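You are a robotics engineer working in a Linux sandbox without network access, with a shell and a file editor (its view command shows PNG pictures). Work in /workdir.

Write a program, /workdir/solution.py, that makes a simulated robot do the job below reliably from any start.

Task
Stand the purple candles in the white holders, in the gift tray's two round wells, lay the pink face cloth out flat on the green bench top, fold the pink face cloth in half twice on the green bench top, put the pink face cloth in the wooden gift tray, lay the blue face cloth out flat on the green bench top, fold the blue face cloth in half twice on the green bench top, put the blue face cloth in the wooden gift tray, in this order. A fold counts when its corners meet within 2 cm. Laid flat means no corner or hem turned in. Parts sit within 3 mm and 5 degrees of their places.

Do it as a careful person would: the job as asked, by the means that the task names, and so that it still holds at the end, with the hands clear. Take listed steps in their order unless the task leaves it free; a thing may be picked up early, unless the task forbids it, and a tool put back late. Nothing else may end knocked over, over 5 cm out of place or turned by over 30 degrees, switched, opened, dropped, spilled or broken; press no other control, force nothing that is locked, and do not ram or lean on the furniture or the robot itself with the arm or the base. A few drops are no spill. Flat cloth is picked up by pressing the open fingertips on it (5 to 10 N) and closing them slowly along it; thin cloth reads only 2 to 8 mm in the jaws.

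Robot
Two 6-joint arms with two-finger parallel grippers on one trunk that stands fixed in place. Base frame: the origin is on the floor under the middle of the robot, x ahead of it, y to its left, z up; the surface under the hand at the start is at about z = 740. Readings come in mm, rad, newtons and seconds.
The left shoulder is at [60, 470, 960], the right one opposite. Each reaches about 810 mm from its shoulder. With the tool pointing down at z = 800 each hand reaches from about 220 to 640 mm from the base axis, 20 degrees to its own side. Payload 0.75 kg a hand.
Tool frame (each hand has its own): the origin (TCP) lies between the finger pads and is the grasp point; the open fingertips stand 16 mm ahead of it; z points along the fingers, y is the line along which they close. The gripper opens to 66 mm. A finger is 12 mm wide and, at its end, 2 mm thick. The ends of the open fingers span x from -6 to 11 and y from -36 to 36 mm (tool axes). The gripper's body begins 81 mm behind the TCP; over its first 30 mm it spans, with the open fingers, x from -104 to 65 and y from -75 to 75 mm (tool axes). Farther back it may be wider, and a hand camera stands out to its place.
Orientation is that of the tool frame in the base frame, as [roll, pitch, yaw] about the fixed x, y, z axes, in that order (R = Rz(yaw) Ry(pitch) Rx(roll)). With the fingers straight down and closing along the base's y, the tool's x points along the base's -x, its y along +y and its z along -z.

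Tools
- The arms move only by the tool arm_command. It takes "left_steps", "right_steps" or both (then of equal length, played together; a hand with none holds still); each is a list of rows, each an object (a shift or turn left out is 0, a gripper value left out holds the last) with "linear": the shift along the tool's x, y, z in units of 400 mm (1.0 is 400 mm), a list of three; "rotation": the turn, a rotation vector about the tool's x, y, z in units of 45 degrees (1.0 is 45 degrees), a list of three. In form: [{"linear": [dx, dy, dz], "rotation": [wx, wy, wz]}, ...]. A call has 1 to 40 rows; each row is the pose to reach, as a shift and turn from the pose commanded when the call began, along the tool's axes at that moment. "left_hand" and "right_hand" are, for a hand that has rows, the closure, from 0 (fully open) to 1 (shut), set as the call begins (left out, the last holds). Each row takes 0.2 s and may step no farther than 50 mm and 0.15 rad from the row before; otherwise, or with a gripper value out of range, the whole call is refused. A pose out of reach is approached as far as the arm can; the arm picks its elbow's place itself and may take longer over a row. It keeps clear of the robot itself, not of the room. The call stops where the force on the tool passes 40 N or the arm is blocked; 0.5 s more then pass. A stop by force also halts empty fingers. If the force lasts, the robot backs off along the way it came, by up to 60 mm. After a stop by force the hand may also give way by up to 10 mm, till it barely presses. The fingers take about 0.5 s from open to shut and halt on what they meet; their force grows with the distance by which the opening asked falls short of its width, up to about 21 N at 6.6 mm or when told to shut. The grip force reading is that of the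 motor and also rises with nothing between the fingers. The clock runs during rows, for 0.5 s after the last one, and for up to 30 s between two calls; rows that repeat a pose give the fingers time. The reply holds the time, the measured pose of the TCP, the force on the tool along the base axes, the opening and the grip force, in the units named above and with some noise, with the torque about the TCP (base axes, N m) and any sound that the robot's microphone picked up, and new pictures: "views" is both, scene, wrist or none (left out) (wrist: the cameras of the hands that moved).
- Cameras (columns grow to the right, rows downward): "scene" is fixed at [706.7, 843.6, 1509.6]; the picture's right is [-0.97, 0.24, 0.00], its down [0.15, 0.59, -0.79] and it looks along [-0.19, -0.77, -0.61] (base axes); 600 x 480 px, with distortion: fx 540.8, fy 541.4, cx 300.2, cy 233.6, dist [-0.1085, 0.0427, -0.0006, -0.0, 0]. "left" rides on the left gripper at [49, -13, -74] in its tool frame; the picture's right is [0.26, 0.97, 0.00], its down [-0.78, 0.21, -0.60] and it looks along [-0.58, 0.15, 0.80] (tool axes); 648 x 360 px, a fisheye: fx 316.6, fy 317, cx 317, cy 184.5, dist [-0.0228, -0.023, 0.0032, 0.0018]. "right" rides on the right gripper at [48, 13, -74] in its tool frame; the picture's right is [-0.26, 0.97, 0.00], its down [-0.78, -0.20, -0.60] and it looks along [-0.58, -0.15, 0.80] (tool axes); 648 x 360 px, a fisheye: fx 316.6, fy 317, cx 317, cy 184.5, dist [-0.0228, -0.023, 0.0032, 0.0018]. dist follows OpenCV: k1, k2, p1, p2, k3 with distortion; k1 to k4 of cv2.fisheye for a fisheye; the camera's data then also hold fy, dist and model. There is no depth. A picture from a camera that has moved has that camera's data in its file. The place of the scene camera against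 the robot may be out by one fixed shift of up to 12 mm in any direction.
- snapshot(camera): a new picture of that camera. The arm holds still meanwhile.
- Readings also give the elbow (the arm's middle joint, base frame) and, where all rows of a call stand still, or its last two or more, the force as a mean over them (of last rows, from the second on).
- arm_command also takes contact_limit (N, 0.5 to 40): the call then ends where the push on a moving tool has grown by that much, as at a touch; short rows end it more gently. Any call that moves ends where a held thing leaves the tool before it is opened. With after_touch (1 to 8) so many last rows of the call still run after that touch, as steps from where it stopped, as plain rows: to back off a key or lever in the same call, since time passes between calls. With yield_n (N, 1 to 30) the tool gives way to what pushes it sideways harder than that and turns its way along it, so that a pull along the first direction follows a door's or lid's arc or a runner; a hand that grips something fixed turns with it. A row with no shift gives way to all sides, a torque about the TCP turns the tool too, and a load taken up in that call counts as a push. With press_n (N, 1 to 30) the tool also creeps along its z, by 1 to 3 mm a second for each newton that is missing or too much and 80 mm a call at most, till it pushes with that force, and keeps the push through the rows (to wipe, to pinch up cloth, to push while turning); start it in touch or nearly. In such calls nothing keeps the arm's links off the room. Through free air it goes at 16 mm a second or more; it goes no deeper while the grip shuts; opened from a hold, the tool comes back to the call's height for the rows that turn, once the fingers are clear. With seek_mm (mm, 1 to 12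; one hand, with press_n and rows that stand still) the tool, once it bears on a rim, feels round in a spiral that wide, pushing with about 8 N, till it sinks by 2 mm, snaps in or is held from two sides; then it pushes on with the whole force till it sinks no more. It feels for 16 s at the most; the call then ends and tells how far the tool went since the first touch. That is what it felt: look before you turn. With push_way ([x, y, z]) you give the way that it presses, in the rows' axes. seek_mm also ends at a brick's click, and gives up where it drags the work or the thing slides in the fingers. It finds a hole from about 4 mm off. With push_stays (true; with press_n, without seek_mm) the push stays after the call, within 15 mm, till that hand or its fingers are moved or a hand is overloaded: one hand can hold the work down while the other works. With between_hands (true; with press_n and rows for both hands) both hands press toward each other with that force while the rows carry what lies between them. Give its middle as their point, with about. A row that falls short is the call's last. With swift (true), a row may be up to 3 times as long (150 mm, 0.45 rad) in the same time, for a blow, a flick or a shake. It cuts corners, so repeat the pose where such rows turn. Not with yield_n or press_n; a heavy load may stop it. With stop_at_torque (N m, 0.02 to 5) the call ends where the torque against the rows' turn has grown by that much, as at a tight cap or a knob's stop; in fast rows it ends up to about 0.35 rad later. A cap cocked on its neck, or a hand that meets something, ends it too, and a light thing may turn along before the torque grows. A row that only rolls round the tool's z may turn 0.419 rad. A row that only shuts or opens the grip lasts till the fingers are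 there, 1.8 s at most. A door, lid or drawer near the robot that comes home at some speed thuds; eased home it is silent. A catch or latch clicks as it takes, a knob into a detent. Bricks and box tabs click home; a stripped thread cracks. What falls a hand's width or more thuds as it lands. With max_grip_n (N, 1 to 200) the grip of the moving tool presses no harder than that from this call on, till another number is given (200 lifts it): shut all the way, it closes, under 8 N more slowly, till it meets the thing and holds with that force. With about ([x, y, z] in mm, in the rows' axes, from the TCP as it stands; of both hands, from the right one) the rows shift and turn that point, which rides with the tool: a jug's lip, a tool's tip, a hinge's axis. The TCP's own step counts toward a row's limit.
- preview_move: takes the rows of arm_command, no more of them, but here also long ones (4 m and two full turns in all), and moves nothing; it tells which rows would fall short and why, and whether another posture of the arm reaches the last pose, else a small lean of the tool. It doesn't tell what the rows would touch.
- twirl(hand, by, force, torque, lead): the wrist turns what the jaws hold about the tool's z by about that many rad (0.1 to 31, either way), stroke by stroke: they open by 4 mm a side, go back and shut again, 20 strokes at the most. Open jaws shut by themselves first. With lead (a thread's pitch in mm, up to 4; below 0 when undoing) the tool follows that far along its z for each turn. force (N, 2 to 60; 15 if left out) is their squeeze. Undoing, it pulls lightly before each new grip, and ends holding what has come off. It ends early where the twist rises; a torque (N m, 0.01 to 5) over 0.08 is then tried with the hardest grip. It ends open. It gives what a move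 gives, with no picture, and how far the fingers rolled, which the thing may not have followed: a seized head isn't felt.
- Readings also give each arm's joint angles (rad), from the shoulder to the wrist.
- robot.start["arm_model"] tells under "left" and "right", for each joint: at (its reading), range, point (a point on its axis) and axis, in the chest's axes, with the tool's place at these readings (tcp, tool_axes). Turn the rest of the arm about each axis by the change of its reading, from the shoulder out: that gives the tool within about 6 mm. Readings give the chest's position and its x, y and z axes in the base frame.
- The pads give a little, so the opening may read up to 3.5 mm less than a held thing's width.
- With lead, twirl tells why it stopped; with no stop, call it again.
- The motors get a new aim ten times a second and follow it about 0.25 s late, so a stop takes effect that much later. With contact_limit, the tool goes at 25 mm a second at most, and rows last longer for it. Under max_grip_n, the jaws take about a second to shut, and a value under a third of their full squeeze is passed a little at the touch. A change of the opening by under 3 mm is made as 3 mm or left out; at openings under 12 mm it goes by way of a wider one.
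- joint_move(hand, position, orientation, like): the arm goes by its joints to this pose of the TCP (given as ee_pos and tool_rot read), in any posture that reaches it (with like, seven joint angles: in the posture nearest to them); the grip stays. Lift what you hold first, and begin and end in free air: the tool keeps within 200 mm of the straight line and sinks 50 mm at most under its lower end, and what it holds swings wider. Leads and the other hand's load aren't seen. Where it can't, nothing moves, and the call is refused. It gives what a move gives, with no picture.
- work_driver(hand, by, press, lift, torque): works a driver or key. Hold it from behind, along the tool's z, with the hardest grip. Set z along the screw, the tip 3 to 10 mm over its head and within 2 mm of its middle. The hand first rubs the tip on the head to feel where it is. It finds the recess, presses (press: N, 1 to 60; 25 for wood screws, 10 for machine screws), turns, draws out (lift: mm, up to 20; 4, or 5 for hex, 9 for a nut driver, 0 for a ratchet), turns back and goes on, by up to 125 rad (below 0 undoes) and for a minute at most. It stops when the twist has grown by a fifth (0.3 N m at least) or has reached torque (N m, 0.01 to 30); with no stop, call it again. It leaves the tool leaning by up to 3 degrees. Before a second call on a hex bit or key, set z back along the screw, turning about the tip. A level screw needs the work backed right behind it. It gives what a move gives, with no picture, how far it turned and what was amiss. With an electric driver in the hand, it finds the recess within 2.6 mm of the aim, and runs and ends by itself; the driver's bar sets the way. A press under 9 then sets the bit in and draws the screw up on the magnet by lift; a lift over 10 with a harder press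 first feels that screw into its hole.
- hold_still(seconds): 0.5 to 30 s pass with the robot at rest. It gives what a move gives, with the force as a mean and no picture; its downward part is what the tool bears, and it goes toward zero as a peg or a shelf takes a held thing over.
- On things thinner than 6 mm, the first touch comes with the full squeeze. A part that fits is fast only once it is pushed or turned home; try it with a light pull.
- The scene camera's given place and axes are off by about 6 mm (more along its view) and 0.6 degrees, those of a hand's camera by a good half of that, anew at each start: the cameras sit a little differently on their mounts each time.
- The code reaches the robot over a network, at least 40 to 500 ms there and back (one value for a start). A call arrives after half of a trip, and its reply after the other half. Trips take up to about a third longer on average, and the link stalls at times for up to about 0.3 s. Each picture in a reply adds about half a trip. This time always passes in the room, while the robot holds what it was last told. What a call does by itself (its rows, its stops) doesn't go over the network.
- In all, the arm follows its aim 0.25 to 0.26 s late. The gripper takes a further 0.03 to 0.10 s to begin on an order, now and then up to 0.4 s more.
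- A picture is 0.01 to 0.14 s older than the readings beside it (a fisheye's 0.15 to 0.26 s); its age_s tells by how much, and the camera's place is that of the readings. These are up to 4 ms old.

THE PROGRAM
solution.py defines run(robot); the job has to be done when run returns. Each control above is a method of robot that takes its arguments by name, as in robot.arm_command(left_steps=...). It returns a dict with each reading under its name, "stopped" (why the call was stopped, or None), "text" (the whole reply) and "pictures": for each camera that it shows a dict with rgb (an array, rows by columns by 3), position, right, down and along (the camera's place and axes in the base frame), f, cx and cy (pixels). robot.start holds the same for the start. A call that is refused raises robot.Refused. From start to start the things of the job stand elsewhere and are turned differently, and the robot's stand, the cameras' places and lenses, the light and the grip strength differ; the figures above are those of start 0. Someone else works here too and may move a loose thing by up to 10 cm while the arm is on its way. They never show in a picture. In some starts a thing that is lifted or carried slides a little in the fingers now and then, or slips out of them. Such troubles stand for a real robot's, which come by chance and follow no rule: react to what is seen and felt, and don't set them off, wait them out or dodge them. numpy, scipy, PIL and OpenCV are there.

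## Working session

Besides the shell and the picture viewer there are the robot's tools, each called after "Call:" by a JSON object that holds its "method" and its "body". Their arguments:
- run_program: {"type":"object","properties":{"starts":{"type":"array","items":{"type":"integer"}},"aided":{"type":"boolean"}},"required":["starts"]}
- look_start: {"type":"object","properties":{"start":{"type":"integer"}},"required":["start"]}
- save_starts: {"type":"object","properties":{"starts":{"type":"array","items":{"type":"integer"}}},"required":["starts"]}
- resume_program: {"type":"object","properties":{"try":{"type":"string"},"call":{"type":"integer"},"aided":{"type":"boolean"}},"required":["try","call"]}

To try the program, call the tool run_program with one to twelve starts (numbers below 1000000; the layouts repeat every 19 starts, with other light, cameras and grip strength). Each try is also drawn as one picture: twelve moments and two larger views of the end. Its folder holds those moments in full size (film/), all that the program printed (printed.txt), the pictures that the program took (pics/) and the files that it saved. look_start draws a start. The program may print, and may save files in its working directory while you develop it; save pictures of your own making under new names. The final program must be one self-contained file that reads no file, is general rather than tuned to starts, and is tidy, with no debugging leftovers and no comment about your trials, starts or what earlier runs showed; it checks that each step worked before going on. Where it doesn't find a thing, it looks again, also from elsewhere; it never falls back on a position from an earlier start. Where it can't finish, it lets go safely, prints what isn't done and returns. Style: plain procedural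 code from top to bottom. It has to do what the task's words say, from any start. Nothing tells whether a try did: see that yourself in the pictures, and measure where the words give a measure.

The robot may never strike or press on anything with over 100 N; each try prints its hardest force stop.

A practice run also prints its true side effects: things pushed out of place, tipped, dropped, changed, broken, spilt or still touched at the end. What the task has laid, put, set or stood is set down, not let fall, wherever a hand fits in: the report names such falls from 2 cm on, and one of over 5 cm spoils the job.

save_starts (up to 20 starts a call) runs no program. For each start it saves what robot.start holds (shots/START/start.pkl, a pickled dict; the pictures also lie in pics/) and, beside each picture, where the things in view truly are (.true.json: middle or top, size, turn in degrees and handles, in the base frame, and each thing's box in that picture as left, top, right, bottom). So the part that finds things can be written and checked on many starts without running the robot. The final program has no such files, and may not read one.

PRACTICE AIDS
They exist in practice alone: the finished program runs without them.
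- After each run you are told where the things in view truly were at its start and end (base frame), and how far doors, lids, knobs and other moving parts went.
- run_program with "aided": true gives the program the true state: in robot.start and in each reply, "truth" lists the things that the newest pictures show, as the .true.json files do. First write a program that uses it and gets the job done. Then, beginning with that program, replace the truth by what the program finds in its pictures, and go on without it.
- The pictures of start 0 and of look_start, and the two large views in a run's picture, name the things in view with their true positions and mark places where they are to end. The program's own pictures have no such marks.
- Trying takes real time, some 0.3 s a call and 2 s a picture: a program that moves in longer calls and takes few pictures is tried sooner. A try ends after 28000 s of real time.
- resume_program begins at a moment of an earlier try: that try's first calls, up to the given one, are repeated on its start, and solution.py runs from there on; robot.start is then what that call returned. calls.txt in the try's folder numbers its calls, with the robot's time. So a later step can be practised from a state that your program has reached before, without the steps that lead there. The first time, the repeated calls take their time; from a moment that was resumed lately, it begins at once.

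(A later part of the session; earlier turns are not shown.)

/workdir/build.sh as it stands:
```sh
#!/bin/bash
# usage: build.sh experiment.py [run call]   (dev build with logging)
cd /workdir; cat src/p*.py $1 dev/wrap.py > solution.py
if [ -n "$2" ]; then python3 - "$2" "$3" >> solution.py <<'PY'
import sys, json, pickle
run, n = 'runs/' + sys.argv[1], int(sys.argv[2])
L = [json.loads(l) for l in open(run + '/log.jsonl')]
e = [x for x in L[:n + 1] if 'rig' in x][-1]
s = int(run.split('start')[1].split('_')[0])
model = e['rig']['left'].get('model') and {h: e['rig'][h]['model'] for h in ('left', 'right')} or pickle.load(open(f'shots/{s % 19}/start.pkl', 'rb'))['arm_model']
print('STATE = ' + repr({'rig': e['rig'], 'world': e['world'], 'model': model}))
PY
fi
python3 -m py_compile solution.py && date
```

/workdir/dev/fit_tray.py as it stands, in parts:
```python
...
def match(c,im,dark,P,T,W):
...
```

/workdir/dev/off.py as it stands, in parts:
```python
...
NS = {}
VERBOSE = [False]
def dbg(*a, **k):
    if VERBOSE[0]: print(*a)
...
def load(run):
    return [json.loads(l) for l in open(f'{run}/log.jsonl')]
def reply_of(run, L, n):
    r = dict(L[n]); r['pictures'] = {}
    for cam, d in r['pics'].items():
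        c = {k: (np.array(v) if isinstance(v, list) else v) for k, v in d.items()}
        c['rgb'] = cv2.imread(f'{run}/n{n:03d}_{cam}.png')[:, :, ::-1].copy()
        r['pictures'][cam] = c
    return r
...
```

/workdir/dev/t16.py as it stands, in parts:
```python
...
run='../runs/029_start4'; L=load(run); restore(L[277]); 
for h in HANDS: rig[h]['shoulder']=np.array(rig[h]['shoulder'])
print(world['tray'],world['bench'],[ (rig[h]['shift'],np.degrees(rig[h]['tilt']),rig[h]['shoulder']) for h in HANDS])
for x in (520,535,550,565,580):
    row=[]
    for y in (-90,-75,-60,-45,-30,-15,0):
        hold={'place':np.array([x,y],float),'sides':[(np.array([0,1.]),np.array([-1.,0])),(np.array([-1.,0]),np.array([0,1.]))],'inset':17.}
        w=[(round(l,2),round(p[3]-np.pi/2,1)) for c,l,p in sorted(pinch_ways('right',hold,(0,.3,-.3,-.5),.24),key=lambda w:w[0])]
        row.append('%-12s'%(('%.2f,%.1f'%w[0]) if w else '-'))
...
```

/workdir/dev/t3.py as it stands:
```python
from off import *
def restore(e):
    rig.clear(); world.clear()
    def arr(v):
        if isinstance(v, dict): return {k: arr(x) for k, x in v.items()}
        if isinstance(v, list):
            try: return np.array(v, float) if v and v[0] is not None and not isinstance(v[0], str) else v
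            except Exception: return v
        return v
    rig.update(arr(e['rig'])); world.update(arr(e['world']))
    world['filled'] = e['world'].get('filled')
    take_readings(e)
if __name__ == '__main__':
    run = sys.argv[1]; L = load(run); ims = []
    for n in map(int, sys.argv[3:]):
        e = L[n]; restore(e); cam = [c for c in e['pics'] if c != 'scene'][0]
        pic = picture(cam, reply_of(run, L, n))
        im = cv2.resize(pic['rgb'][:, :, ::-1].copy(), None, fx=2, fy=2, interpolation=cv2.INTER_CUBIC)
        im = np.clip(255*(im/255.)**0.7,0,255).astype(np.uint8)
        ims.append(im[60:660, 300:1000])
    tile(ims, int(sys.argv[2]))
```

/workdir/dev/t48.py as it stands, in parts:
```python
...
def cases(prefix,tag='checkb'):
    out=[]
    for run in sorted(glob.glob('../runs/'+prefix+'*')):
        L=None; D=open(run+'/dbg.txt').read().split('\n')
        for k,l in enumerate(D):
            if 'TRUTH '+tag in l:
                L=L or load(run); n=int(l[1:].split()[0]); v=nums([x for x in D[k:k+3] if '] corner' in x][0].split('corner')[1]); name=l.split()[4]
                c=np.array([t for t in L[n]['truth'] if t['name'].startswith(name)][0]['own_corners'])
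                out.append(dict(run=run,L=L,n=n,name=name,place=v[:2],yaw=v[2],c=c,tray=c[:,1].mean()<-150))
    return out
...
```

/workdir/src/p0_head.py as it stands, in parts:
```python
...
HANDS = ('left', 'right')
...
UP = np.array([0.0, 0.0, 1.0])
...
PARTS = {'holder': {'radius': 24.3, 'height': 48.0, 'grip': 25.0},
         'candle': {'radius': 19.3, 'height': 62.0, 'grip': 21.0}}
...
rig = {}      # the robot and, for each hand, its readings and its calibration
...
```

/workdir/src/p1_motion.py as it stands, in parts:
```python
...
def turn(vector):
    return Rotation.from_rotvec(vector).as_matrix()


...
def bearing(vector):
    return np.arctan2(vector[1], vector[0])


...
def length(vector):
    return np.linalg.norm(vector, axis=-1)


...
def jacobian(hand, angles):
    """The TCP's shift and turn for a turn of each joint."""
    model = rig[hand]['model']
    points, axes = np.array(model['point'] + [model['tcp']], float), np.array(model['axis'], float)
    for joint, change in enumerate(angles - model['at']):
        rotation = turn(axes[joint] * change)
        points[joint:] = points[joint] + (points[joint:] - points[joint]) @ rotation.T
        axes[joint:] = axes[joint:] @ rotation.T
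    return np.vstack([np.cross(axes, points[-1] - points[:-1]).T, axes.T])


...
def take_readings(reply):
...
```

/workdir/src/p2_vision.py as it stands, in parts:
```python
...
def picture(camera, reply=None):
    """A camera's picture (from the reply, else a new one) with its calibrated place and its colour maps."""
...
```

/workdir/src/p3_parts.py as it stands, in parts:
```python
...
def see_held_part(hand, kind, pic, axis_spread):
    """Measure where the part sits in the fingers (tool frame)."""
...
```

```bash
cd /workdir/dev; python3 - <<'E'
s=open('t3.py').read()
s=s.replace("""    take_readings(e)
if""","""    for h in HANDS:
        a = rig[h]
        if 'tilt' in a and 'misreading' in NS:
            R = Rotation.from_euler('xyz', e.get(h + '_tool_rot', [0, 0, 0])).as_matrix(); at = np.array(e.get(h + '_ee_pos', [0, 0, 0]))
            a['offsets'] = np.zeros(10); a['nudge'] = np.r_[a['shift'], turn(UP * bearing(at - 200 * R[:, 2] - a['shoulder'])) @ a['tilt']]
    take_readings(e)
if""")
open('t3.py','w').write(s)
E
cat > t52.py <<'E'
from t3 import *
import re
VERBOSE[0]=True
for run in sorted(glob.glob('../runs/03[67]*')):
    L=None
    for l in open(run+'/dbg.txt'):
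        m=re.match(r'\[(\d+) \d+s\] held (\w+) (\d+)',l)
        if m and int(m.group(3))<33:
            L=L or load(run); n=int(m.group(1)); restore(L[n]); hand=[h for h in L[n]['pics']][0]; kind=m.group(2)
            T=[t for t in L[n]['truth'] if kind in t['name']]; a=rig[hand]
            tr=min(T,key=lambda t:length(np.array(t['centre'])-a['pose'][:3])) if T else None
            print(run[-11:],n,m.group(3),'truetop',tr and np.array(tr['centre'])+[0,0,PARTS[kind]['height']/2],end=' ')
            see_held_part(hand,kind,picture(hand,reply_of(run,L,n)),0.015)
E
python3 t52.py | cut -c1-200
```

```text
Traceback (most recent call last):
  File "/workdir/dev/t52.py", line 9, in <module>
    L=L or load(run); n=int(m.group(1)); restore(L[n]); hand=[h for h in L[n]['pics']][0]; kind=m.group(2)
                                         ~~~~~~~^^^^^^
  File "/workdir/dev/t3.py", line 17, in restore
    take_readings(e)
    ~~~~~~~~~~~~~^^^
  File "/workdir/src/p1_motion.py", line 131, in take_readings
    update_pose(hand)
    ~~~~~~~~~~~^^^^^^
  File "/workdir/src/p1_motion.py", line 118, in update_pose
    error, middle = misreading(hand, arm['angles']), arm_bearing(hand, arm['read_at'])
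                    ~~~~~~~~~~^^^^^^^^^^^^^^^^^^^^^
  File "/workdir/src/p1_motion.py", line 112, in misreading
    return np.hstack([jacobian(hand, angles), np.eye(6, 3)]) @ rig[hand]['offsets'] + rig[hand]['nudge']
                      ~~~~~~~~^^^^^^^^^^^^^^
  File "/workdir/src/p1_motion.py", line 107, in jacobian
    return np.vstack([np.cross(axes, points[-1] - points[:-1]).T, axes.T])
                      ~~~~~~~~^^^^^^^^^^^^^^^^^^^^^^^^^^^^^^^^
ValueError: shape mismatch: objects cannot be broadcast to a single shape.  Mismatch is between arg 0 with shape (7,) and arg 1 with shape (6,).
```

```bash
cd /workdir; sed -i "s/np.array(model\['point'\] + \[model\['tcp'\]\], float), np.array(model\['axis'\], float)/np.array([*model['point'], model['tcp']], float), np.array(model['axis'], float)/" src/p1_motion.py; cd dev; python3 t52.py | cut -c1-200
```

```text
36_start100 45 20 truetop [372. 124. 826.] held candle 42 2 [-2.76 -0.26 -9.97] [-15.34  -0.22] top [375.77 121.92 822.55] [ 1.03 -1.29]
36_start134 80 20 truetop [316. -25. 829.] held candle 44 2 [  1.13  -2.35 -11.92] [-1.98 -1.46] top [324.73 -25.69 831.91] [2.02 1.41]
36_start134 83 27 truetop [ 327. -250.  873.] held candle 53 2 [  0.23  -1.03 -11.92] [-1.84 -1.83] top [ 333.86 -249.34  873.39] [ 2.25 -1.77]
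36_start134 84 22 truetop [ 329. -245.  871.] held candle 52 2 [ -0.03  -0.79 -11.42] [-1.97 -1.74] top [ 335.32 -247.87  869.37] [ 1.75 -1.77]
36_start134 88 15 truetop [ 325. -250.  857.] held candle 35 2 [  2.17  -1.4  -13.4 ] [-0.76 -3.83] top [ 329.17 -252.4   855.43] [ 1.33 -3.18]
36_start138 85 16 truetop [310. 127. 827.] held candle 42 2 [-2.99  0.43 -9.36] [-15.91   0.24] top [312.72 126.18 824.56] [ 1.1  -1.23]
36_start138 108 32 truetop [ 328. -248.  880.] held candle 32 1 [  8.35  -0.1  -12.01] [0.77 0.79] top [ 328.68 -250.25  874.94] [-2.23  1.12]
36_start143 77 30 truetop [ 330. -280.  869.] held candle 30 1 [ 4.96 -0.97 -8.15] [-4.27 -0.02] top [ 327.54 -279.88  864.62] [0.47 0.72]
36_start143 79 30 truetop [ 330. -281.  852.] held candle 39 1 [ 4.55 -0.92 -7.09] [-2.88 -0.55] top [ 328.17 -280.38  846.03] [-0.99 -0.78]
36_start164 73 19 truetop [424. -12. 822.] held candle 14 1 [-2.23  0.   -6.25] [-14.41   0.  ] top [422.83  -3.99 815.02] [-0.08  0.95]
036_start35 138 32 truetop [ 329. -147.  868.] held candle 32 1 [ 4.05 -0.91 -8.56] [-0.86 -1.2 ] top [ 330.53 -148.27  862.78] [-0.05  0.11]
036_start35 167 29 truetop [ 326. -146.  877.] held candle 29 1 [  4.22  -0.85 -11.45] [-2.83 -1.48] top [ 327.28 -145.7   872.98] [ 1.39 -0.72]
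037_start25 113 28 truetop [421. -38. 829.] held candle 48 2 [  4.38  -2.81 -10.43] [-1.85 -1.84] top [424.45 -39.03 823.97] [2.36 0.28]
037_start26 87 20 truetop [366.  36. 824.] held candle 40 2 [ -3.12   0.37 -10.74] [-15.57   1.  ] top [365.88  32.86 822.21] [ 2.04 -0.89]
037_start28 60 31 truetop [402. 184. 827.] held candle 36 1 [-5.17  0.73 -8.98] [-15.18  -0.47] top [403.33 184.57 821.32] [ 1.15 -1.19]
037_start30 16 15 truetop [ 329. -331.  810.] held holder 54 2 [-0.31 -0.44  9.1 ] [-0.42 -0.55] top [ 333.5  -325.7   808.76] [ 0.55 -0.42]
037_start30 17 22 truetop [ 329. -333.  800.] held holder 59 3 [-0.12 -0.4   8.82] [-0.08 -0.77] top [ 334.66 -327.07  800.92] [ 0.46 -0.05]
037_start30 20 20 truetop [ 328. -333.  793.] held holder 52 2 [-0.01 -0.12  8.79] [0.41 0.55] top [ 332.57 -326.2   794.39] [0.02 0.84]
037_start30 22 11 truetop [ 332. -333.  811.] held holder 55 2 [-0.43 -0.39  7.97] [ 1.38 -1.01] top [ 335.5  -325.76  812.11] [-1.55 -0.85]
037_start30 23 29 truetop [ 328. -334.  808.] held holder 29 1 [-0.02 -0.05 -5.6 ] [ 1.27 -1.13] top [ 331.76 -325.64  814.88] [-0.67 -0.71]
037_start30 26 29 truetop [ 333. -335.  809.] held holder 31 1 [ 0.83 -0.76 -7.17] [ 0.15 -1.47] top [ 334.82 -326.09  817.  ] [ 0.72 -0.41]
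037_start30 28 27 truetop [ 332. -335.  818.] held holder 35 2 [-0.15 -0.1  14.5 ] [ 4.11 -0.67] top [ 333.78 -325.65  804.61] [-3.28 -0.01]
037_start30 29 24 truetop [ 335. -334.  813.] held holder 41 2 [ 2.71 -0.4   3.89] [2.13 1.03] top [ 332.38 -323.99  809.95] [-0.7   1.73]
037_start30 34 30 truetop [ 338. -336.  810.] held holder 26 1 [ 1.37 -0.32 -7.44] [ 0.93 -0.65] top [ 335.1  -324.35  813.12] [1.01 1.82]
037_start30 36 26 truetop [ 337. -337.  824.] held holder 36 2 [-0.12  0.55  8.56] [-0.14  0.9 ] top [ 334.76 -327.48  813.42] [ 0.18 -1.13]
037_start30 37 16 truetop [ 341. -336.  817.] held holder 16 1 [ 0.52  1.21 -6.37] [-0.02  1.83] top [ 336.49 -324.54  820.44] [-1.42  0.35]
037_start30 39 32 truetop [ 340. -336.  811.] held holder 21 1 [ 0.52  1.21 -6.37] [-0.02  1.83] top [ 333.17 -324.29  813.41] [-0.09 -0.18]
```

```bash
cd /workdir; ./build.sh dev/x5.py; df -h /workdir | tail -1; du -sh runs
```

```text
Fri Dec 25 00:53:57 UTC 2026
/dev/vda        252G  8.5G   73G  11% /
6.6G	runs
```

Call:
{"method": "run_program", "body": {"starts": [25,30,32,34,35,36,37,38,39,40,42,50], "aided": true}}

```text
start 25: the program ran to its end; ended at 1225 s after 485 calls; force stops 0; side effects: none; picture: runs/038_start25/film.png
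truly, at the start (base frame, mm): white votive holder middle [437.0, -86.0, 764.0], turned 133.0 degrees; purple votive candle middle [475.0, 43.0, 774.0], turned -122.0 degrees; white votive holder middle [300.0, -119.0, 764.0], turned -122.0 degrees; purple votive candle middle [409.0, -4.0, 774.0], turned -14.0 degrees; pink face cloth middle [402.0, 279.0, 756.0], its own corners [[417.0, 354.0, 743.0], [367.0, 256.0, 742.0], [465.0, 254.0, 749.0], [499.0, 381.0, 743.0]], 43% lying open; green bench top top [599.0, -5.0, 740.0], turned -90.0 degrees; wooden gift tray top [526.0, -290.0, 745.0], turned -90.0 degrees; blue face cloth middle [629.0, 264.0, 766.0], its own corners [[597.0, 332.0, 743.0], [643.0, 240.0, 744.0], [656.0, 153.0, 746.0], [682.0, 261.0, 794.0]], 21% lying open; wooden gift tray middle [494.0, -290.0, 757.0], turned -90.0 degrees; lantern knob middle [359.0, 490.0, 754.0], turned 90.0 degrees; cream pillar candle middle [359.0, 565.0, 778.0], turned -90.0 degrees
truly, at the end (base frame, mm): white votive holder middle [332.0, -331.0, 769.0], turned 89.0 degrees; purple votive candle middle [332.0, -248.0, 785.0], turned -171.0 degrees; white votive holder middle [332.0, -247.0, 769.0], turned -179.0 degrees; purple votive candle middle [333.0, -331.0, 785.0], turned -68.0 degrees; pink face cloth middle [599.0, -276.0, 758.0], its own corners [[539.0, -341.0, 757.0], [555.0, -346.0, 752.0], [539.0, -334.0, 750.0], [536.0, -337.0, 766.0]], 27% lying open; green bench top top [599.0, -5.0, 740.0], turned -90.0 degrees; wooden gift tray top [529.0, -290.0, 745.0], turned -90.0 degrees; blue face cloth middle [451.0, -277.0, 758.0], its own corners [[395.0, -345.0, 749.0], [410.0, -350.0, 751.0], [411.0, -351.0, 758.0], [395.0, -341.0, 767.0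]], 27% lying open; lantern knob middle [359.0, 490.0, 754.0], turned 90.0 degrees; cream pillar candle middle [359.0, 565.0, 778.0], turned -90.0 degrees; wooden gift tray middle [497.0, -290.0, 757.0], turned -90.0 degrees
real 3295 s

start 30: the program ran to its end; ended at 1157 s after 477 calls; force stops 0; side effects: none; picture: runs/038_start30/film.png
truly, at the start (base frame, mm): white votive holder middle [467.0, -49.0, 764.0], turned -85.0 degrees; purple votive candle middle [482.0, 82.0, 774.0], turned -168.0 degrees; white votive holder middle [308.0, -56.0, 764.0], turned -35.0 degrees; purple votive candle middle [412.0, 71.0, 774.0], turned 10.0 degrees; pink face cloth middle [408.0, 233.0, 758.0], its own corners [[385.0, 330.0, 743.0], [373.0, 209.0, 743.0], [422.0, 239.0, 769.0], [481.0, 349.0, 743.0]], 41% lying open; green bench top top [599.0, -5.0, 740.0], turned -90.0 degrees; wooden gift tray top [526.0, -290.0, 745.0], turned -90.0 degrees; blue face cloth middle [641.0, 277.0, 769.0], its own corners [[608.0, 341.0, 744.0], [646.0, 252.0, 744.0], [648.0, 171.0, 743.0], [691.0, 298.0, 765.0]], 20% lying open; wooden gift tray middle [494.0, -290.0, 757.0], turned -90.0 degrees; lantern knob middle [359.0, 490.0, 754.0], turned 90.0 degrees
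truly, at the end (base frame, mm): white votive holder middle [329.0, -249.0, 769.0], turned -133.0 degrees; purple votive candle middle [331.0, -332.0, 785.0], turned 129.0 degrees; white votive holder middle [330.0, -332.0, 769.0], turned -94.0 degrees; purple votive candle middle [330.0, -249.0, 785.0], turned -58.0 degrees; pink face cloth middle [587.0, -265.0, 763.0], its own corners [[540.0, -321.0, 748.0], [524.0, -320.0, 768.0], [531.0, -332.0, 761.0], [528.0, -325.0, 752.0]], 24% lying open; green bench top top [599.0, -5.0, 740.0], turned -90.0 degrees; wooden gift tray top [526.0, -290.0, 745.0], turned -90.0 degrees; blue face cloth middle [444.0, -278.0, 757.0], its own corners [[387.0, -347.0, 757.0], [393.0, -334.0, 768.0], [387.0, -339.0, 748.0], [391.0, -350.0, 751.0]], 26% lying open; lantern knob middle [359.0, 490.0, 754.0], turned 90.0 degrees; wooden gift tray middle [494.0, -290.0, 757.0], turned -90.0 degrees; cream pillar candle middle [359.0, 565.0, 778.0], turned -90.0 degrees
real 3078 s

start 32: the program ran to its end; ended at 1213 s after 423 calls; force stops 2, the hardest at 40 N; side effects: none; picture: runs/038_start32/film.png
truly, at the start (base frame, mm): white votive holder middle [372.0, -47.0, 764.0], turned 134.0 degrees; purple votive candle middle [284.0, 117.0, 774.0], turned 56.0 degrees; white votive holder middle [300.0, -143.0, 764.0], turned 2.0 degrees; purple votive candle middle [484.0, 147.0, 774.0], turned -111.0 degrees; pink face cloth middle [402.0, 294.0, 755.0], its own corners [[393.0, 386.0, 743.0], [358.0, 265.0, 743.0], [465.0, 160.0, 743.0], [492.0, 406.0, 743.0]], 53% lying open; green bench top top [599.0, -5.0, 740.0], turned -90.0 degrees; wooden gift tray top [526.0, -290.0, 745.0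], turned -90.0 degrees; blue face cloth middle [622.0, 258.0, 767.0], its own corners [[622.0, 326.0, 743.0], [619.0, 224.0, 743.0], [587.0, 146.0, 743.0], [673.0, 263.0, 763.0]], 22% lying open; lantern knob middle [359.0, 490.0, 754.0], turned 90.0 degrees; cream pillar candle middle [359.0, 565.0, 778.0], turned -90.0 degrees; wooden gift tray middle [494.0, -290.0, 757.0], turned -90.0 degrees
truly, at the end (base frame, mm): white votive holder middle [330.0, -247.0, 769.0], turned 79.0 degrees; purple votive candle middle [330.0, -247.0, 785.0], turned -11.0 degrees; white votive holder middle [329.0, -331.0, 769.0], turned -43.0 degrees; purple votive candle middle [329.0, -331.0, 785.0], turned 173.0 degrees; pink face cloth middle [591.0, -280.0, 760.0], its own corners [[546.0, -354.0, 763.0], [535.0, -342.0, 758.0], [541.0, -340.0, 750.0], [534.0, -339.0, 763.0]], 26% lying open; green bench top top [599.0, -5.0, 740.0], turned -90.0 degrees; wooden gift tray top [526.0, -291.0, 745.0], turned -90.0 degrees; blue face cloth middle [441.0, -281.0, 757.0], its own corners [[384.0, -348.0, 759.0], [387.0, -352.0, 754.0], [388.0, -341.0, 748.0], [381.0, -338.0, 770.0]], 26% lying open; lantern knob middle [359.0, 490.0, 754.0], turned 90.0 degrees; wooden gift tray middle [494.0, -291.0, 757.0], turned -90.0 degrees
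real 3079 s

start 34: the program ran to its end; ended at 1229 s after 504 calls; force stops 0; side effects: none; picture: runs/038_start34/film.png
truly, at the start (base frame, mm): white votive holder middle [373.0, -147.0, 764.0], turned 155.0 degrees; purple votive candle middle [509.0, 150.0, 774.0], turned 75.0 degrees; white votive holder middle [447.0, 46.0, 764.0], turned -61.0 degrees; purple votive candle middle [398.0, -64.0, 774.0], turned 92.0 degrees; pink face cloth middle [421.0, 273.0, 757.0], its own corners [[420.0, 360.0, 743.0], [380.0, 249.0, 743.0], [433.0, 284.0, 757.0], [523.0, 329.0, 743.0]], 41% lying open; green bench top top [599.0, -5.0, 740.0], turned -90.0 degrees; wooden gift tray top [526.0, -290.0, 745.0], turned -90.0 degrees; blue face cloth middle [600.0, 259.0, 765.0], its own corners [[602.0, 328.0, 743.0], [609.0, 223.0, 743.0], [584.0, 147.0, 746.0], [646.0, 251.0, 789.0]], 25% lying open; wooden gift tray middle [494.0, -290.0, 757.0], turned -90.0 degrees
truly, at the end (base frame, mm): white votive holder middle [329.0, -334.0, 769.0], turned 98.0 degrees; purple votive candle middle [333.0, -250.0, 785.0], turned -49.0 degrees; white votive holder middle [332.0, -250.0, 769.0], turned -136.0 degrees; purple votive candle middle [329.0, -333.0, 785.0], turned 40.0 degrees; pink face cloth middle [583.0, -292.0, 757.0], its own corners [[519.0, -352.0, 757.0], [529.0, -362.0, 756.0], [529.0, -353.0, 748.0], [522.0, -345.0, 768.0]], 27% lying open; green bench top top [599.0, -5.0, 740.0], turned -90.0 degrees; wooden gift tray top [526.0, -296.0, 745.0], turned -91.0 degrees; blue face cloth middle [443.0, -284.0, 758.0], its own corners [[390.0, -350.0, 749.0], [384.0, -351.0, 758.0], [382.0, -337.0, 771.0], [397.0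, -343.0, 748.0]], 27% lying open; lantern knob middle [359.0, 490.0, 754.0], turned 90.0 degrees; wooden gift tray middle [494.0, -295.0, 757.0], turned -91.0 degrees; cream pillar candle middle [359.0, 565.0, 778.0], turned -90.0 degrees
real 3347 s

start 35: the program ran to its end; ended at 1141 s after 480 calls; force stops 0; side effects: none; picture: runs/038_start35/film.png
truly, at the start (base frame, mm): white votive holder middle [338.0, 57.0, 764.0], turned 52.0 degrees; purple votive candle middle [510.0, 112.0, 774.0], turned -19.0 degrees; white votive holder middle [384.0, -31.0, 764.0], turned 87.0 degrees; purple votive candle middle [429.0, 201.0, 774.0], turned -79.0 degrees; pink face cloth middle [363.0, 393.0, 755.0], its own corners [[363.0, 477.0, 743.0], [320.0, 363.0, 743.0], [416.0, 256.0, 743.0], [463.0, 499.0, 743.0]], 54% lying open; green bench top top [599.0, 95.0, 740.0], turned -90.0 degrees; wooden gift tray top [526.0, -190.0, 745.0], turned -90.0 degrees; blue face cloth middle [582.0, 364.0, 768.0], its own corners [[601.0, 438.0, 745.0], [569.0, 343.0, 745.0], [511.0, 282.0, 743.0], [624.0, 326.0, 771.0]], 20% lying open; wooden gift tray middle [494.0, -190.0, 757.0], turned -90.0 degrees; lantern knob middle [359.0, 590.0, 754.0], turned 90.0 degrees; cream pillar candle middle [359.0, 665.0, 778.0], turned -90.0 degrees; lantern roof middle [519.0, 655.0, 776.0], turned -90.0 degrees
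truly, at the end (base frame, mm): white votive holder middle [329.0, -145.0, 769.0], turned -5.0 degrees; purple votive candle middle [330.0, -145.0, 785.0], turned -115.0 degrees; white votive holder middle [330.0, -229.0, 769.0], turned 35.0 degrees; purple votive candle middle [331.0, -229.0, 785.0], turned -166.0 degrees; pink face cloth middle [588.0, -172.0, 760.0], its own corners [[531.0, -233.0, 760.0], [525.0, -233.0, 771.0], [534.0, -231.0, 748.0], [530.0, -233.0, 754.0]], 25% lying open; green bench top top [599.0, 95.0, 740.0], turned -90.0 degrees; wooden gift tray top [526.0, -189.0, 745.0], turned -90.0 degrees; blue face cloth middle [437.0, -165.0, 763.0], its own corners [[372.0, -223.0, 762.0], [376.0, -218.0, 751.0], [396.0, -222.0, 753.0], [385.0, -222.0, 748.0]], 25% lying open; wooden gift tray middle [494.0, -189.0, 757.0], turned -90.0 degrees
real 3066 s

start 36: the program ran to its end; ended at 1117 s after 461 calls; force stops 0; side effects: none; picture: runs/038_start36/film.png
truly, at the start (base frame, mm): white votive holder middle [315.0, 69.0, 764.0], turned 60.0 degrees; purple votive candle middle [393.0, 123.0, 774.0], turned -20.0 degrees; white votive holder middle [423.0, -70.0, 764.0], turned -92.0 degrees; purple votive candle middle [511.0, 41.0, 774.0], turned 150.0 degrees; pink face cloth middle [355.0, 257.0, 759.0], its own corners [[367.0, 346.0, 743.0], [315.0, 248.0, 743.0], [373.0, 248.0, 764.0], [450.0, 345.0, 743.0]], 39% lying open; green bench top top [599.0, -5.0, 740.0], turned -90.0 degrees; wooden gift tray top [526.0, -290.0, 745.0], turned -90.0 degrees; blue face cloth middle [594.0, 289.0, 766.0], its own corners [[612.0, 362.0, 745.0], [577.0, 269.0, 744.0], [516.0, 211.0, 743.0], [653.0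, 259.0, 743.0]], 21% lying open; lantern knob middle [359.0, 490.0, 754.0], turned 90.0 degrees; wooden gift tray middle [494.0, -290.0, 757.0], turned -90.0 degrees; cream pillar candle middle [359.0, 565.0, 778.0], turned -90.0 degrees; lantern roof middle [519.0, 555.0, 776.0], turned -90.0 degrees
truly, at the end (base frame, mm): white votive holder middle [328.0, -248.0, 769.0], turned -6.0 degrees; purple votive candle middle [330.0, -334.0, 785.0], turned -99.0 degrees; white votive holder middle [329.0, -334.0, 769.0], turned -139.0 degrees; purple votive candle middle [329.0, -249.0, 785.0], turned 101.0 degrees; pink face cloth middle [596.0, -270.0, 759.0], its own corners [[532.0, -335.0, 762.0], [543.0, -318.0, 748.0], [538.0, -318.0, 752.0], [533.0, -342.0, 748.0]], 27% lying open; green bench top top [599.0, -5.0, 740.0], turned -90.0 degrees; wooden gift tray top [526.0, -290.0, 745.0], turned -90.0 degrees; blue face cloth middle [446.0, -284.0, 758.0], its own corners [[392.0, -340.0, 767.0], [402.0, -343.0, 748.0], [384.0, -345.0, 752.0], [394.0, -353.0, 762.0]], 26% lying open; lantern knob middle [359.0, 490.0, 754.0], turned 90.0 degrees; wooden gift tray middle [494.0, -290.0, 757.0], turned -90.0 degrees; cream pillar candle middle [359.0, 565.0, 778.0], turned -90.0 degrees
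real 3016 s

start 37: the program ran to its end; ended at 1290 s after 499 calls; force stops 1, the hardest at 40 N; side effects: none; picture: runs/038_start37/film.png
truly, at the start (base frame, mm): white votive holder middle [300.0, -83.0, 764.0], turned -59.0 degrees; purple votive candle middle [295.0, 113.0, 774.0], turned 106.0 degrees; white votive holder middle [358.0, 5.0, 764.0], turned 14.0 degrees; purple votive candle middle [550.0, -12.0, 774.0], turned -177.0 degrees; pink face cloth middle [397.0, 306.0, 757.0], its own corners [[380.0, 399.0, 743.0], [359.0, 281.0, 743.0], [484.0, 182.0, 743.0], [477.0, 397.0, 743.0]], 49% lying open; green bench top top [599.0, -5.0, 740.0], turned -90.0 degrees; wooden gift tray top [526.0, -290.0, 745.0], turned -90.0 degrees; blue face cloth middle [627.0, 283.0, 768.0], its own corners [[622.0, 351.0, 743.0], [625.0, 243.0, 744.0], [608.0, 178.0, 743.0], [674.0, 293.0, 775.0]], 21% lying open; wooden gift tray middle [494.0, -290.0, 757.0], turned -90.0 degrees; lantern knob middle [359.0, 490.0, 754.0], turned 90.0 degrees
truly, at the end (base frame, mm): white votive holder middle [329.0, -331.0, 769.0], turned -112.0 degrees; purple votive candle middle [329.0, -331.0, 785.0], turned 38.0 degrees; white votive holder middle [330.0, -249.0, 769.0], turned -43.0 degrees; purple votive candle middle [330.0, -250.0, 785.0], turned 137.0 degrees; pink face cloth middle [591.0, -270.0, 759.0], its own corners [[535.0, -324.0, 750.0], [536.0, -329.0, 755.0], [549.0, -348.0, 757.0], [532.0, -335.0, 769.0]], 26% lying open; green bench top top [599.0, -5.0, 740.0], turned -90.0 degrees; wooden gift tray top [526.0, -290.0, 745.0], turned -90.0 degrees; blue face cloth middle [372.0, -26.0, 747.0], its own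 corners [[315.0, -156.0, 747.0], [319.0, -156.0, 754.0], [308.0, 96.0, 756.0], [309.0, 101.0, 751.0]], 51% lying open; lantern knob middle [359.0, 490.0, 754.0], turned 90.0 degrees; wooden gift tray middle [494.0, -290.0, 757.0], turned -90.0 degrees; cream pillar candle middle [359.0, 565.0, 778.0], turned -90.0 degrees
real 3231 s

start 38: the program ran to its end; ended at 1271 s after 461 calls; force stops 1, the hardest at 40 N; side effects: none; picture: runs/038_start38/film.png
truly, at the start (base frame, mm): white votive holder middle [331.0, 32.0, 764.0], turned -83.0 degrees; purple votive candle middle [387.0, 139.0, 774.0], turned 161.0 degrees; white votive holder middle [456.0, -109.0, 764.0], turned 68.0 degrees; purple votive candle middle [367.0, -56.0, 774.0], turned 115.0 degrees; pink face cloth middle [356.0, 273.0, 757.0], its own corners [[355.0, 360.0, 743.0], [314.0, 243.0, 743.0], [354.0, 227.0, 757.0], [446.0, 385.0, 743.0]], 44% lying open; green bench top top [599.0, -5.0, 740.0], turned -90.0 degrees; wooden gift tray top [526.0, -290.0, 745.0], turned -90.0 degrees; blue face cloth middle [626.0, 234.0, 768.0], its own corners [[625.0, 303.0, 743.0], [617.0, 196.0, 744.0], [596.0, 134.0, 743.0], [679.0, 230.0, 754.0]], 20% lying open; wooden gift tray middle [494.0, -290.0, 757.0], turned -90.0 degrees
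truly, at the end (base frame, mm): white votive holder middle [330.0, -259.0, 769.0], turned 163.0 degrees; purple votive candle middle [330.0, -259.0, 785.0], turned 85.0 degrees; white votive holder middle [330.0, -341.0, 769.0], turned 23.0 degrees; purple votive candle middle [330.0, -342.0, 785.0], turned 59.0 degrees; pink face cloth middle [596.0, -292.0, 759.0], its own corners [[552.0, -359.0, 748.0], [550.0, -348.0, 748.0], [541.0, -354.0, 770.0], [532.0, -356.0, 759.0]], 27% lying open; green bench top top [599.0, -5.0, 740.0], turned -90.0 degrees; wooden gift tray top [527.0, -304.0, 745.0], turned -91.0 degrees; blue face cloth middle [411.0, -46.0, 743.0], its own corners [[276.0, 75.0, 748.0], [297.0, -177.0, 756.0], [538.0, -171.0, 744.0], [533.0, 86.0, 744.0]], 99% lying open; lantern knob middle [359.0, 490.0, 754.0], turned 90.0 degrees; wooden gift tray middle [495.0, -303.0, 757.0], turned -91.0 degrees; cream pillar candle middle [359.0, 565.0, 778.0], turned -90.0 degrees
real 3282 s

start 39: the program ran to its end; ended at 1254 s after 539 calls; force stops 2, the hardest at 51 N; side effects: none; picture: runs/038_start39/film.png
truly, at the start (base frame, mm): white votive holder middle [304.0, 125.0, 764.0], turned 178.0 degrees; purple votive candle middle [358.0, -108.0, 774.0], turned 140.0 degrees; white votive holder middle [469.0, -126.0, 764.0], turned -1.0 degrees; purple votive candle middle [313.0, -25.0, 774.0], turned -24.0 degrees; pink face cloth middle [372.0, 292.0, 758.0], its own corners [[366.0, 367.0, 743.0], [330.0, 258.0, 743.0], [375.0, 246.0, 754.0], [463.0, 382.0, 743.0]], 40% lying open; green bench top top [599.0, -5.0, 740.0], turned -90.0 degrees; wooden gift tray top [526.0, -290.0, 745.0], turned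 -90.0 degrees; blue face cloth middle [604.0, 311.0, 766.0], its own corners [[610.0, 375.0, 743.0], [606.0, 272.0, 743.0], [566.0, 199.0, 747.0], [657.0, 304.0, 768.0]], 25% lying open; wooden gift tray middle [494.0, -290.0, 757.0], turned -90.0 degrees; lantern knob middle [359.0, 490.0, 754.0], turned 90.0 degrees; cream pillar candle middle [359.0, 565.0, 778.0], turned -90.0 degrees
truly, at the end (base frame, mm): white votive holder middle [330.0, -248.0, 769.0], turned 125.0 degrees; purple votive candle middle [330.0, -333.0, 785.0], turned 84.0 degrees; white votive holder middle [330.0, -333.0, 769.0], turned -42.0 degrees; purple votive candle middle [330.0, -248.0, 785.0], turned -84.0 degrees; pink face cloth middle [578.0, -290.0, 757.0], its own corners [[527.0, -361.0, 753.0], [528.0, -357.0, 748.0], [513.0, -342.0, 767.0], [522.0, -359.0, 763.0]], 28% lying open; green bench top top [599.0, -5.0, 740.0], turned -90.0 degrees; wooden gift tray top [526.0, -292.0, 745.0], turned -90.0 degrees; blue face cloth middle [439.0, -276.0, 760.0], its own corners [[401.0, -337.0, 748.0], [378.0, -327.0, 767.0], [382.0, -341.0, 757.0], [386.0, -342.0, 752.0]], 26% lying open; lantern knob middle [359.0, 490.0, 754.0], turned 90.0 degrees; wooden gift tray middle [494.0, -292.0, 757.0], turned -90.0 degrees; cream pillar candle middle [359.0, 565.0, 778.0], turned -90.0 degrees
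real 3461 s

start 40: the program ran to its end; ended at 1287 s after 547 calls; force stops 0; side effects: none; picture: runs/038_start40/film.png
truly, at the start (base frame, mm): white votive holder middle [308.0, 42.0, 764.0], turned 18.0 degrees; purple votive candle middle [405.0, 85.0, 774.0], turned -106.0 degrees; white votive holder middle [488.0, 143.0, 764.0], turned 86.0 degrees; purple votive candle middle [314.0, 142.0, 774.0], turned -60.0 degrees; pink face cloth middle [415.0, 354.0, 757.0], its own corners [[428.0, 440.0, 743.0], [383.0, 326.0, 743.0], [424.0, 343.0, 773.0], [509.0, 442.0, 743.0]], 39% lying open; green bench top top [599.0, 95.0, 740.0], turned -90.0 degrees; wooden gift tray top [526.0, -190.0, 745.0], turned -90.0 degrees; blue face cloth middle [601.0, 400.0, 767.0], its own corners [[591.0, 471.0, 743.0], [598.0, 367.0, 743.0], [560.0, 294.0, 743.0], [654.0, 396.0, 772.0]], 20% lying open; wooden gift tray middle [494.0, -190.0, 757.0], turned -90.0 degrees; lantern knob middle [359.0, 590.0, 754.0], turned 90.0 degrees; cream pillar candle middle [359.0, 665.0, 778.0], turned -90.0 degrees
truly, at the end (base frame, mm): white votive holder middle [331.0, -230.0, 769.0], turned -71.0 degrees; purple votive candle middle [331.0, -230.0, 785.0], turned -166.0 degrees; white votive holder middle [331.0, -146.0, 769.0], turned 8.0 degrees; purple votive candle middle [333.0, -146.0, 785.0], turned -131.0 degrees; pink face cloth middle [585.0, -169.0, 760.0], its own corners [[547.0, -235.0, 755.0], [550.0, -241.0, 761.0], [532.0, -238.0, 765.0], [533.0, -233.0, 748.0]], 25% lying open; green bench top top [599.0, 95.0, 740.0], turned -90.0 degrees; wooden gift tray top [527.0, -189.0, 745.0], turned -90.0 degrees; blue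 face cloth middle [353.0, 151.0, 749.0], its own corners [[327.0, 15.0, 745.0], [432.0, 64.0, 743.0], [417.0, 310.0, 743.0], [418.0, 160.0, 743.0]], 52% lying open; wooden gift tray middle [495.0, -189.0, 757.0], turned -90.0 degrees
real 3411 s

start 42: the program ran to its end; ended at 1243 s after 509 calls; force stops 2, the hardest at 54 N; side effects: none; picture: runs/038_start42/film.png
truly, at the start (base frame, mm): white votive holder middle [529.0, 68.0, 764.0], turned 55.0 degrees; purple votive candle middle [318.0, 16.0, 774.0], turned 157.0 degrees; white votive holder middle [398.0, 24.0, 764.0], turned 4.0 degrees; purple votive candle middle [416.0, 100.0, 774.0], turned -147.0 degrees; pink face cloth middle [383.0, 331.0, 757.0], its own corners [[393.0, 430.0, 743.0], [345.0, 317.0, 743.0], [405.0, 319.0, 754.0], [492.0, 414.0, 743.0]], 43% lying open; green bench top top [599.0, 95.0, 740.0], turned -90.0 degrees; wooden gift tray top [526.0, -190.0, 745.0], turned -90.0 degrees; blue face cloth middle [620.0, 393.0, 767.0], its own corners [[615.0, 468.0, 743.0], [615.0, 367.0, 744.0], [583.0, 284.0, 743.0], [678.0, 379.0, 767.0]], 20% lying open; lantern knob middle [359.0, 590.0, 754.0], turned 90.0 degrees; cream pillar candle middle [359.0, 665.0, 778.0], turned -90.0 degrees; wooden gift tray middle [494.0, -190.0, 757.0], turned -90.0 degrees; lantern roof middle [519.0, 655.0, 776.0], turned -90.0 degrees; brass candle cup middle [359.0, 745.0, 756.0], turned -90.0 degrees
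truly, at the end (base frame, mm): white votive holder middle [330.0, -148.0, 769.0], turned 6.0 degrees; purple votive candle middle [330.0, -231.0, 785.0], turned 94.0 degrees; white votive holder middle [329.0, -231.0, 769.0], turned -53.0 degrees; purple votive candle middle [331.0, -147.0, 785.0], turned 144.0 degrees; pink face cloth middle [588.0, -183.0, 758.0], its own corners [[530.0, -247.0, 761.0], [533.0, -253.0, 754.0], [530.0, -241.0, 749.0], [531.0, -239.0, 769.0]], 26% lying open; green bench top top [599.0, 95.0, 740.0], turned -90.0 degrees; wooden gift tray top [526.0, -190.0, 745.0], turned -90.0 degrees; blue face cloth middle [445.0, -177.0, 760.0], its own corners [[398.0, -239.0, 748.0], [388.0, -238.0, 769.0], [386.0, -245.0, 758.0], [397.0, -249.0, 752.0]], 26% lying open; wooden gift tray middle [494.0, -190.0, 757.0], turned -90.0 degrees
real 3346 s

start 50: the program ran to its end; ended at 1081 s after 460 calls; force stops 0; side effects: none; picture: runs/038_start50/film.png
truly, at the start (base frame, mm): white votive holder middle [300.0, -34.0, 764.0], turned 62.0 degrees; purple votive candle middle [393.0, -145.0, 774.0], turned 133.0 degrees; white votive holder middle [524.0, -158.0, 764.0], turned -60.0 degrees; purple votive candle middle [424.0, -11.0, 774.0], turned -58.0 degrees; pink face cloth middle [387.0, 244.0, 755.0], its own corners [[368.0, 319.0, 743.0], [358.0, 207.0, 743.0], [418.0, 258.0, 750.0], [443.0, 375.0, 743.0]], 44% lying open; green bench top top [599.0, -55.0, 740.0], turned -90.0 degrees; wooden gift tray top [526.0, -340.0, 745.0], turned -90.0 degrees; blue face cloth middle [614.0, 179.0, 764.0], its own corners [[623.0, 246.0, 743.0], [614.0, 145.0, 743.0], [576.0, 67.0, 747.0], [670.0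, 176.0, 765.0]], 24% lying open; wooden gift tray middle [494.0, -340.0, 757.0], turned -90.0 degrees; lantern knob middle [359.0, 440.0, 754.0], turned 90.0 degrees
truly, at the end (base frame, mm): white votive holder middle [330.0, -298.0, 769.0], turned 0.0 degrees; purple votive candle middle [331.0, -382.0, 785.0], turned 90.0 degrees; white votive holder middle [330.0, -383.0, 769.0], turned -93.0 degrees; purple votive candle middle [331.0, -298.0, 785.0], turned -108.0 degrees; pink face cloth middle [597.0, -329.0, 759.0], its own corners [[546.0, -396.0, 762.0], [547.0, -391.0, 770.0], [542.0, -394.0, 748.0], [551.0, -407.0, 752.0]], 27% lying open; green bench top top [599.0, -55.0, 740.0], turned -90.0 degrees; wooden gift tray top [526.0, -340.0, 745.0], turned -90.0 degrees; blue face cloth middle [451.0, -308.0, 763.0], its own corners [[395.0, -369.0, 750.0], [381.0, -349.0, 748.0], [396.0, -364.0, 764.0], [401.0, -380.0, 752.0]], 24% lying open; lantern knob middle [359.0, 440.0, 754.0], turned 90.0 degrees; cream pillar candle middle [359.0, 515.0, 778.0], turned -90.0 degrees; wooden gift tray middle [494.0, -340.0, 757.0], turned -90.0 degrees
real 3136 s
```

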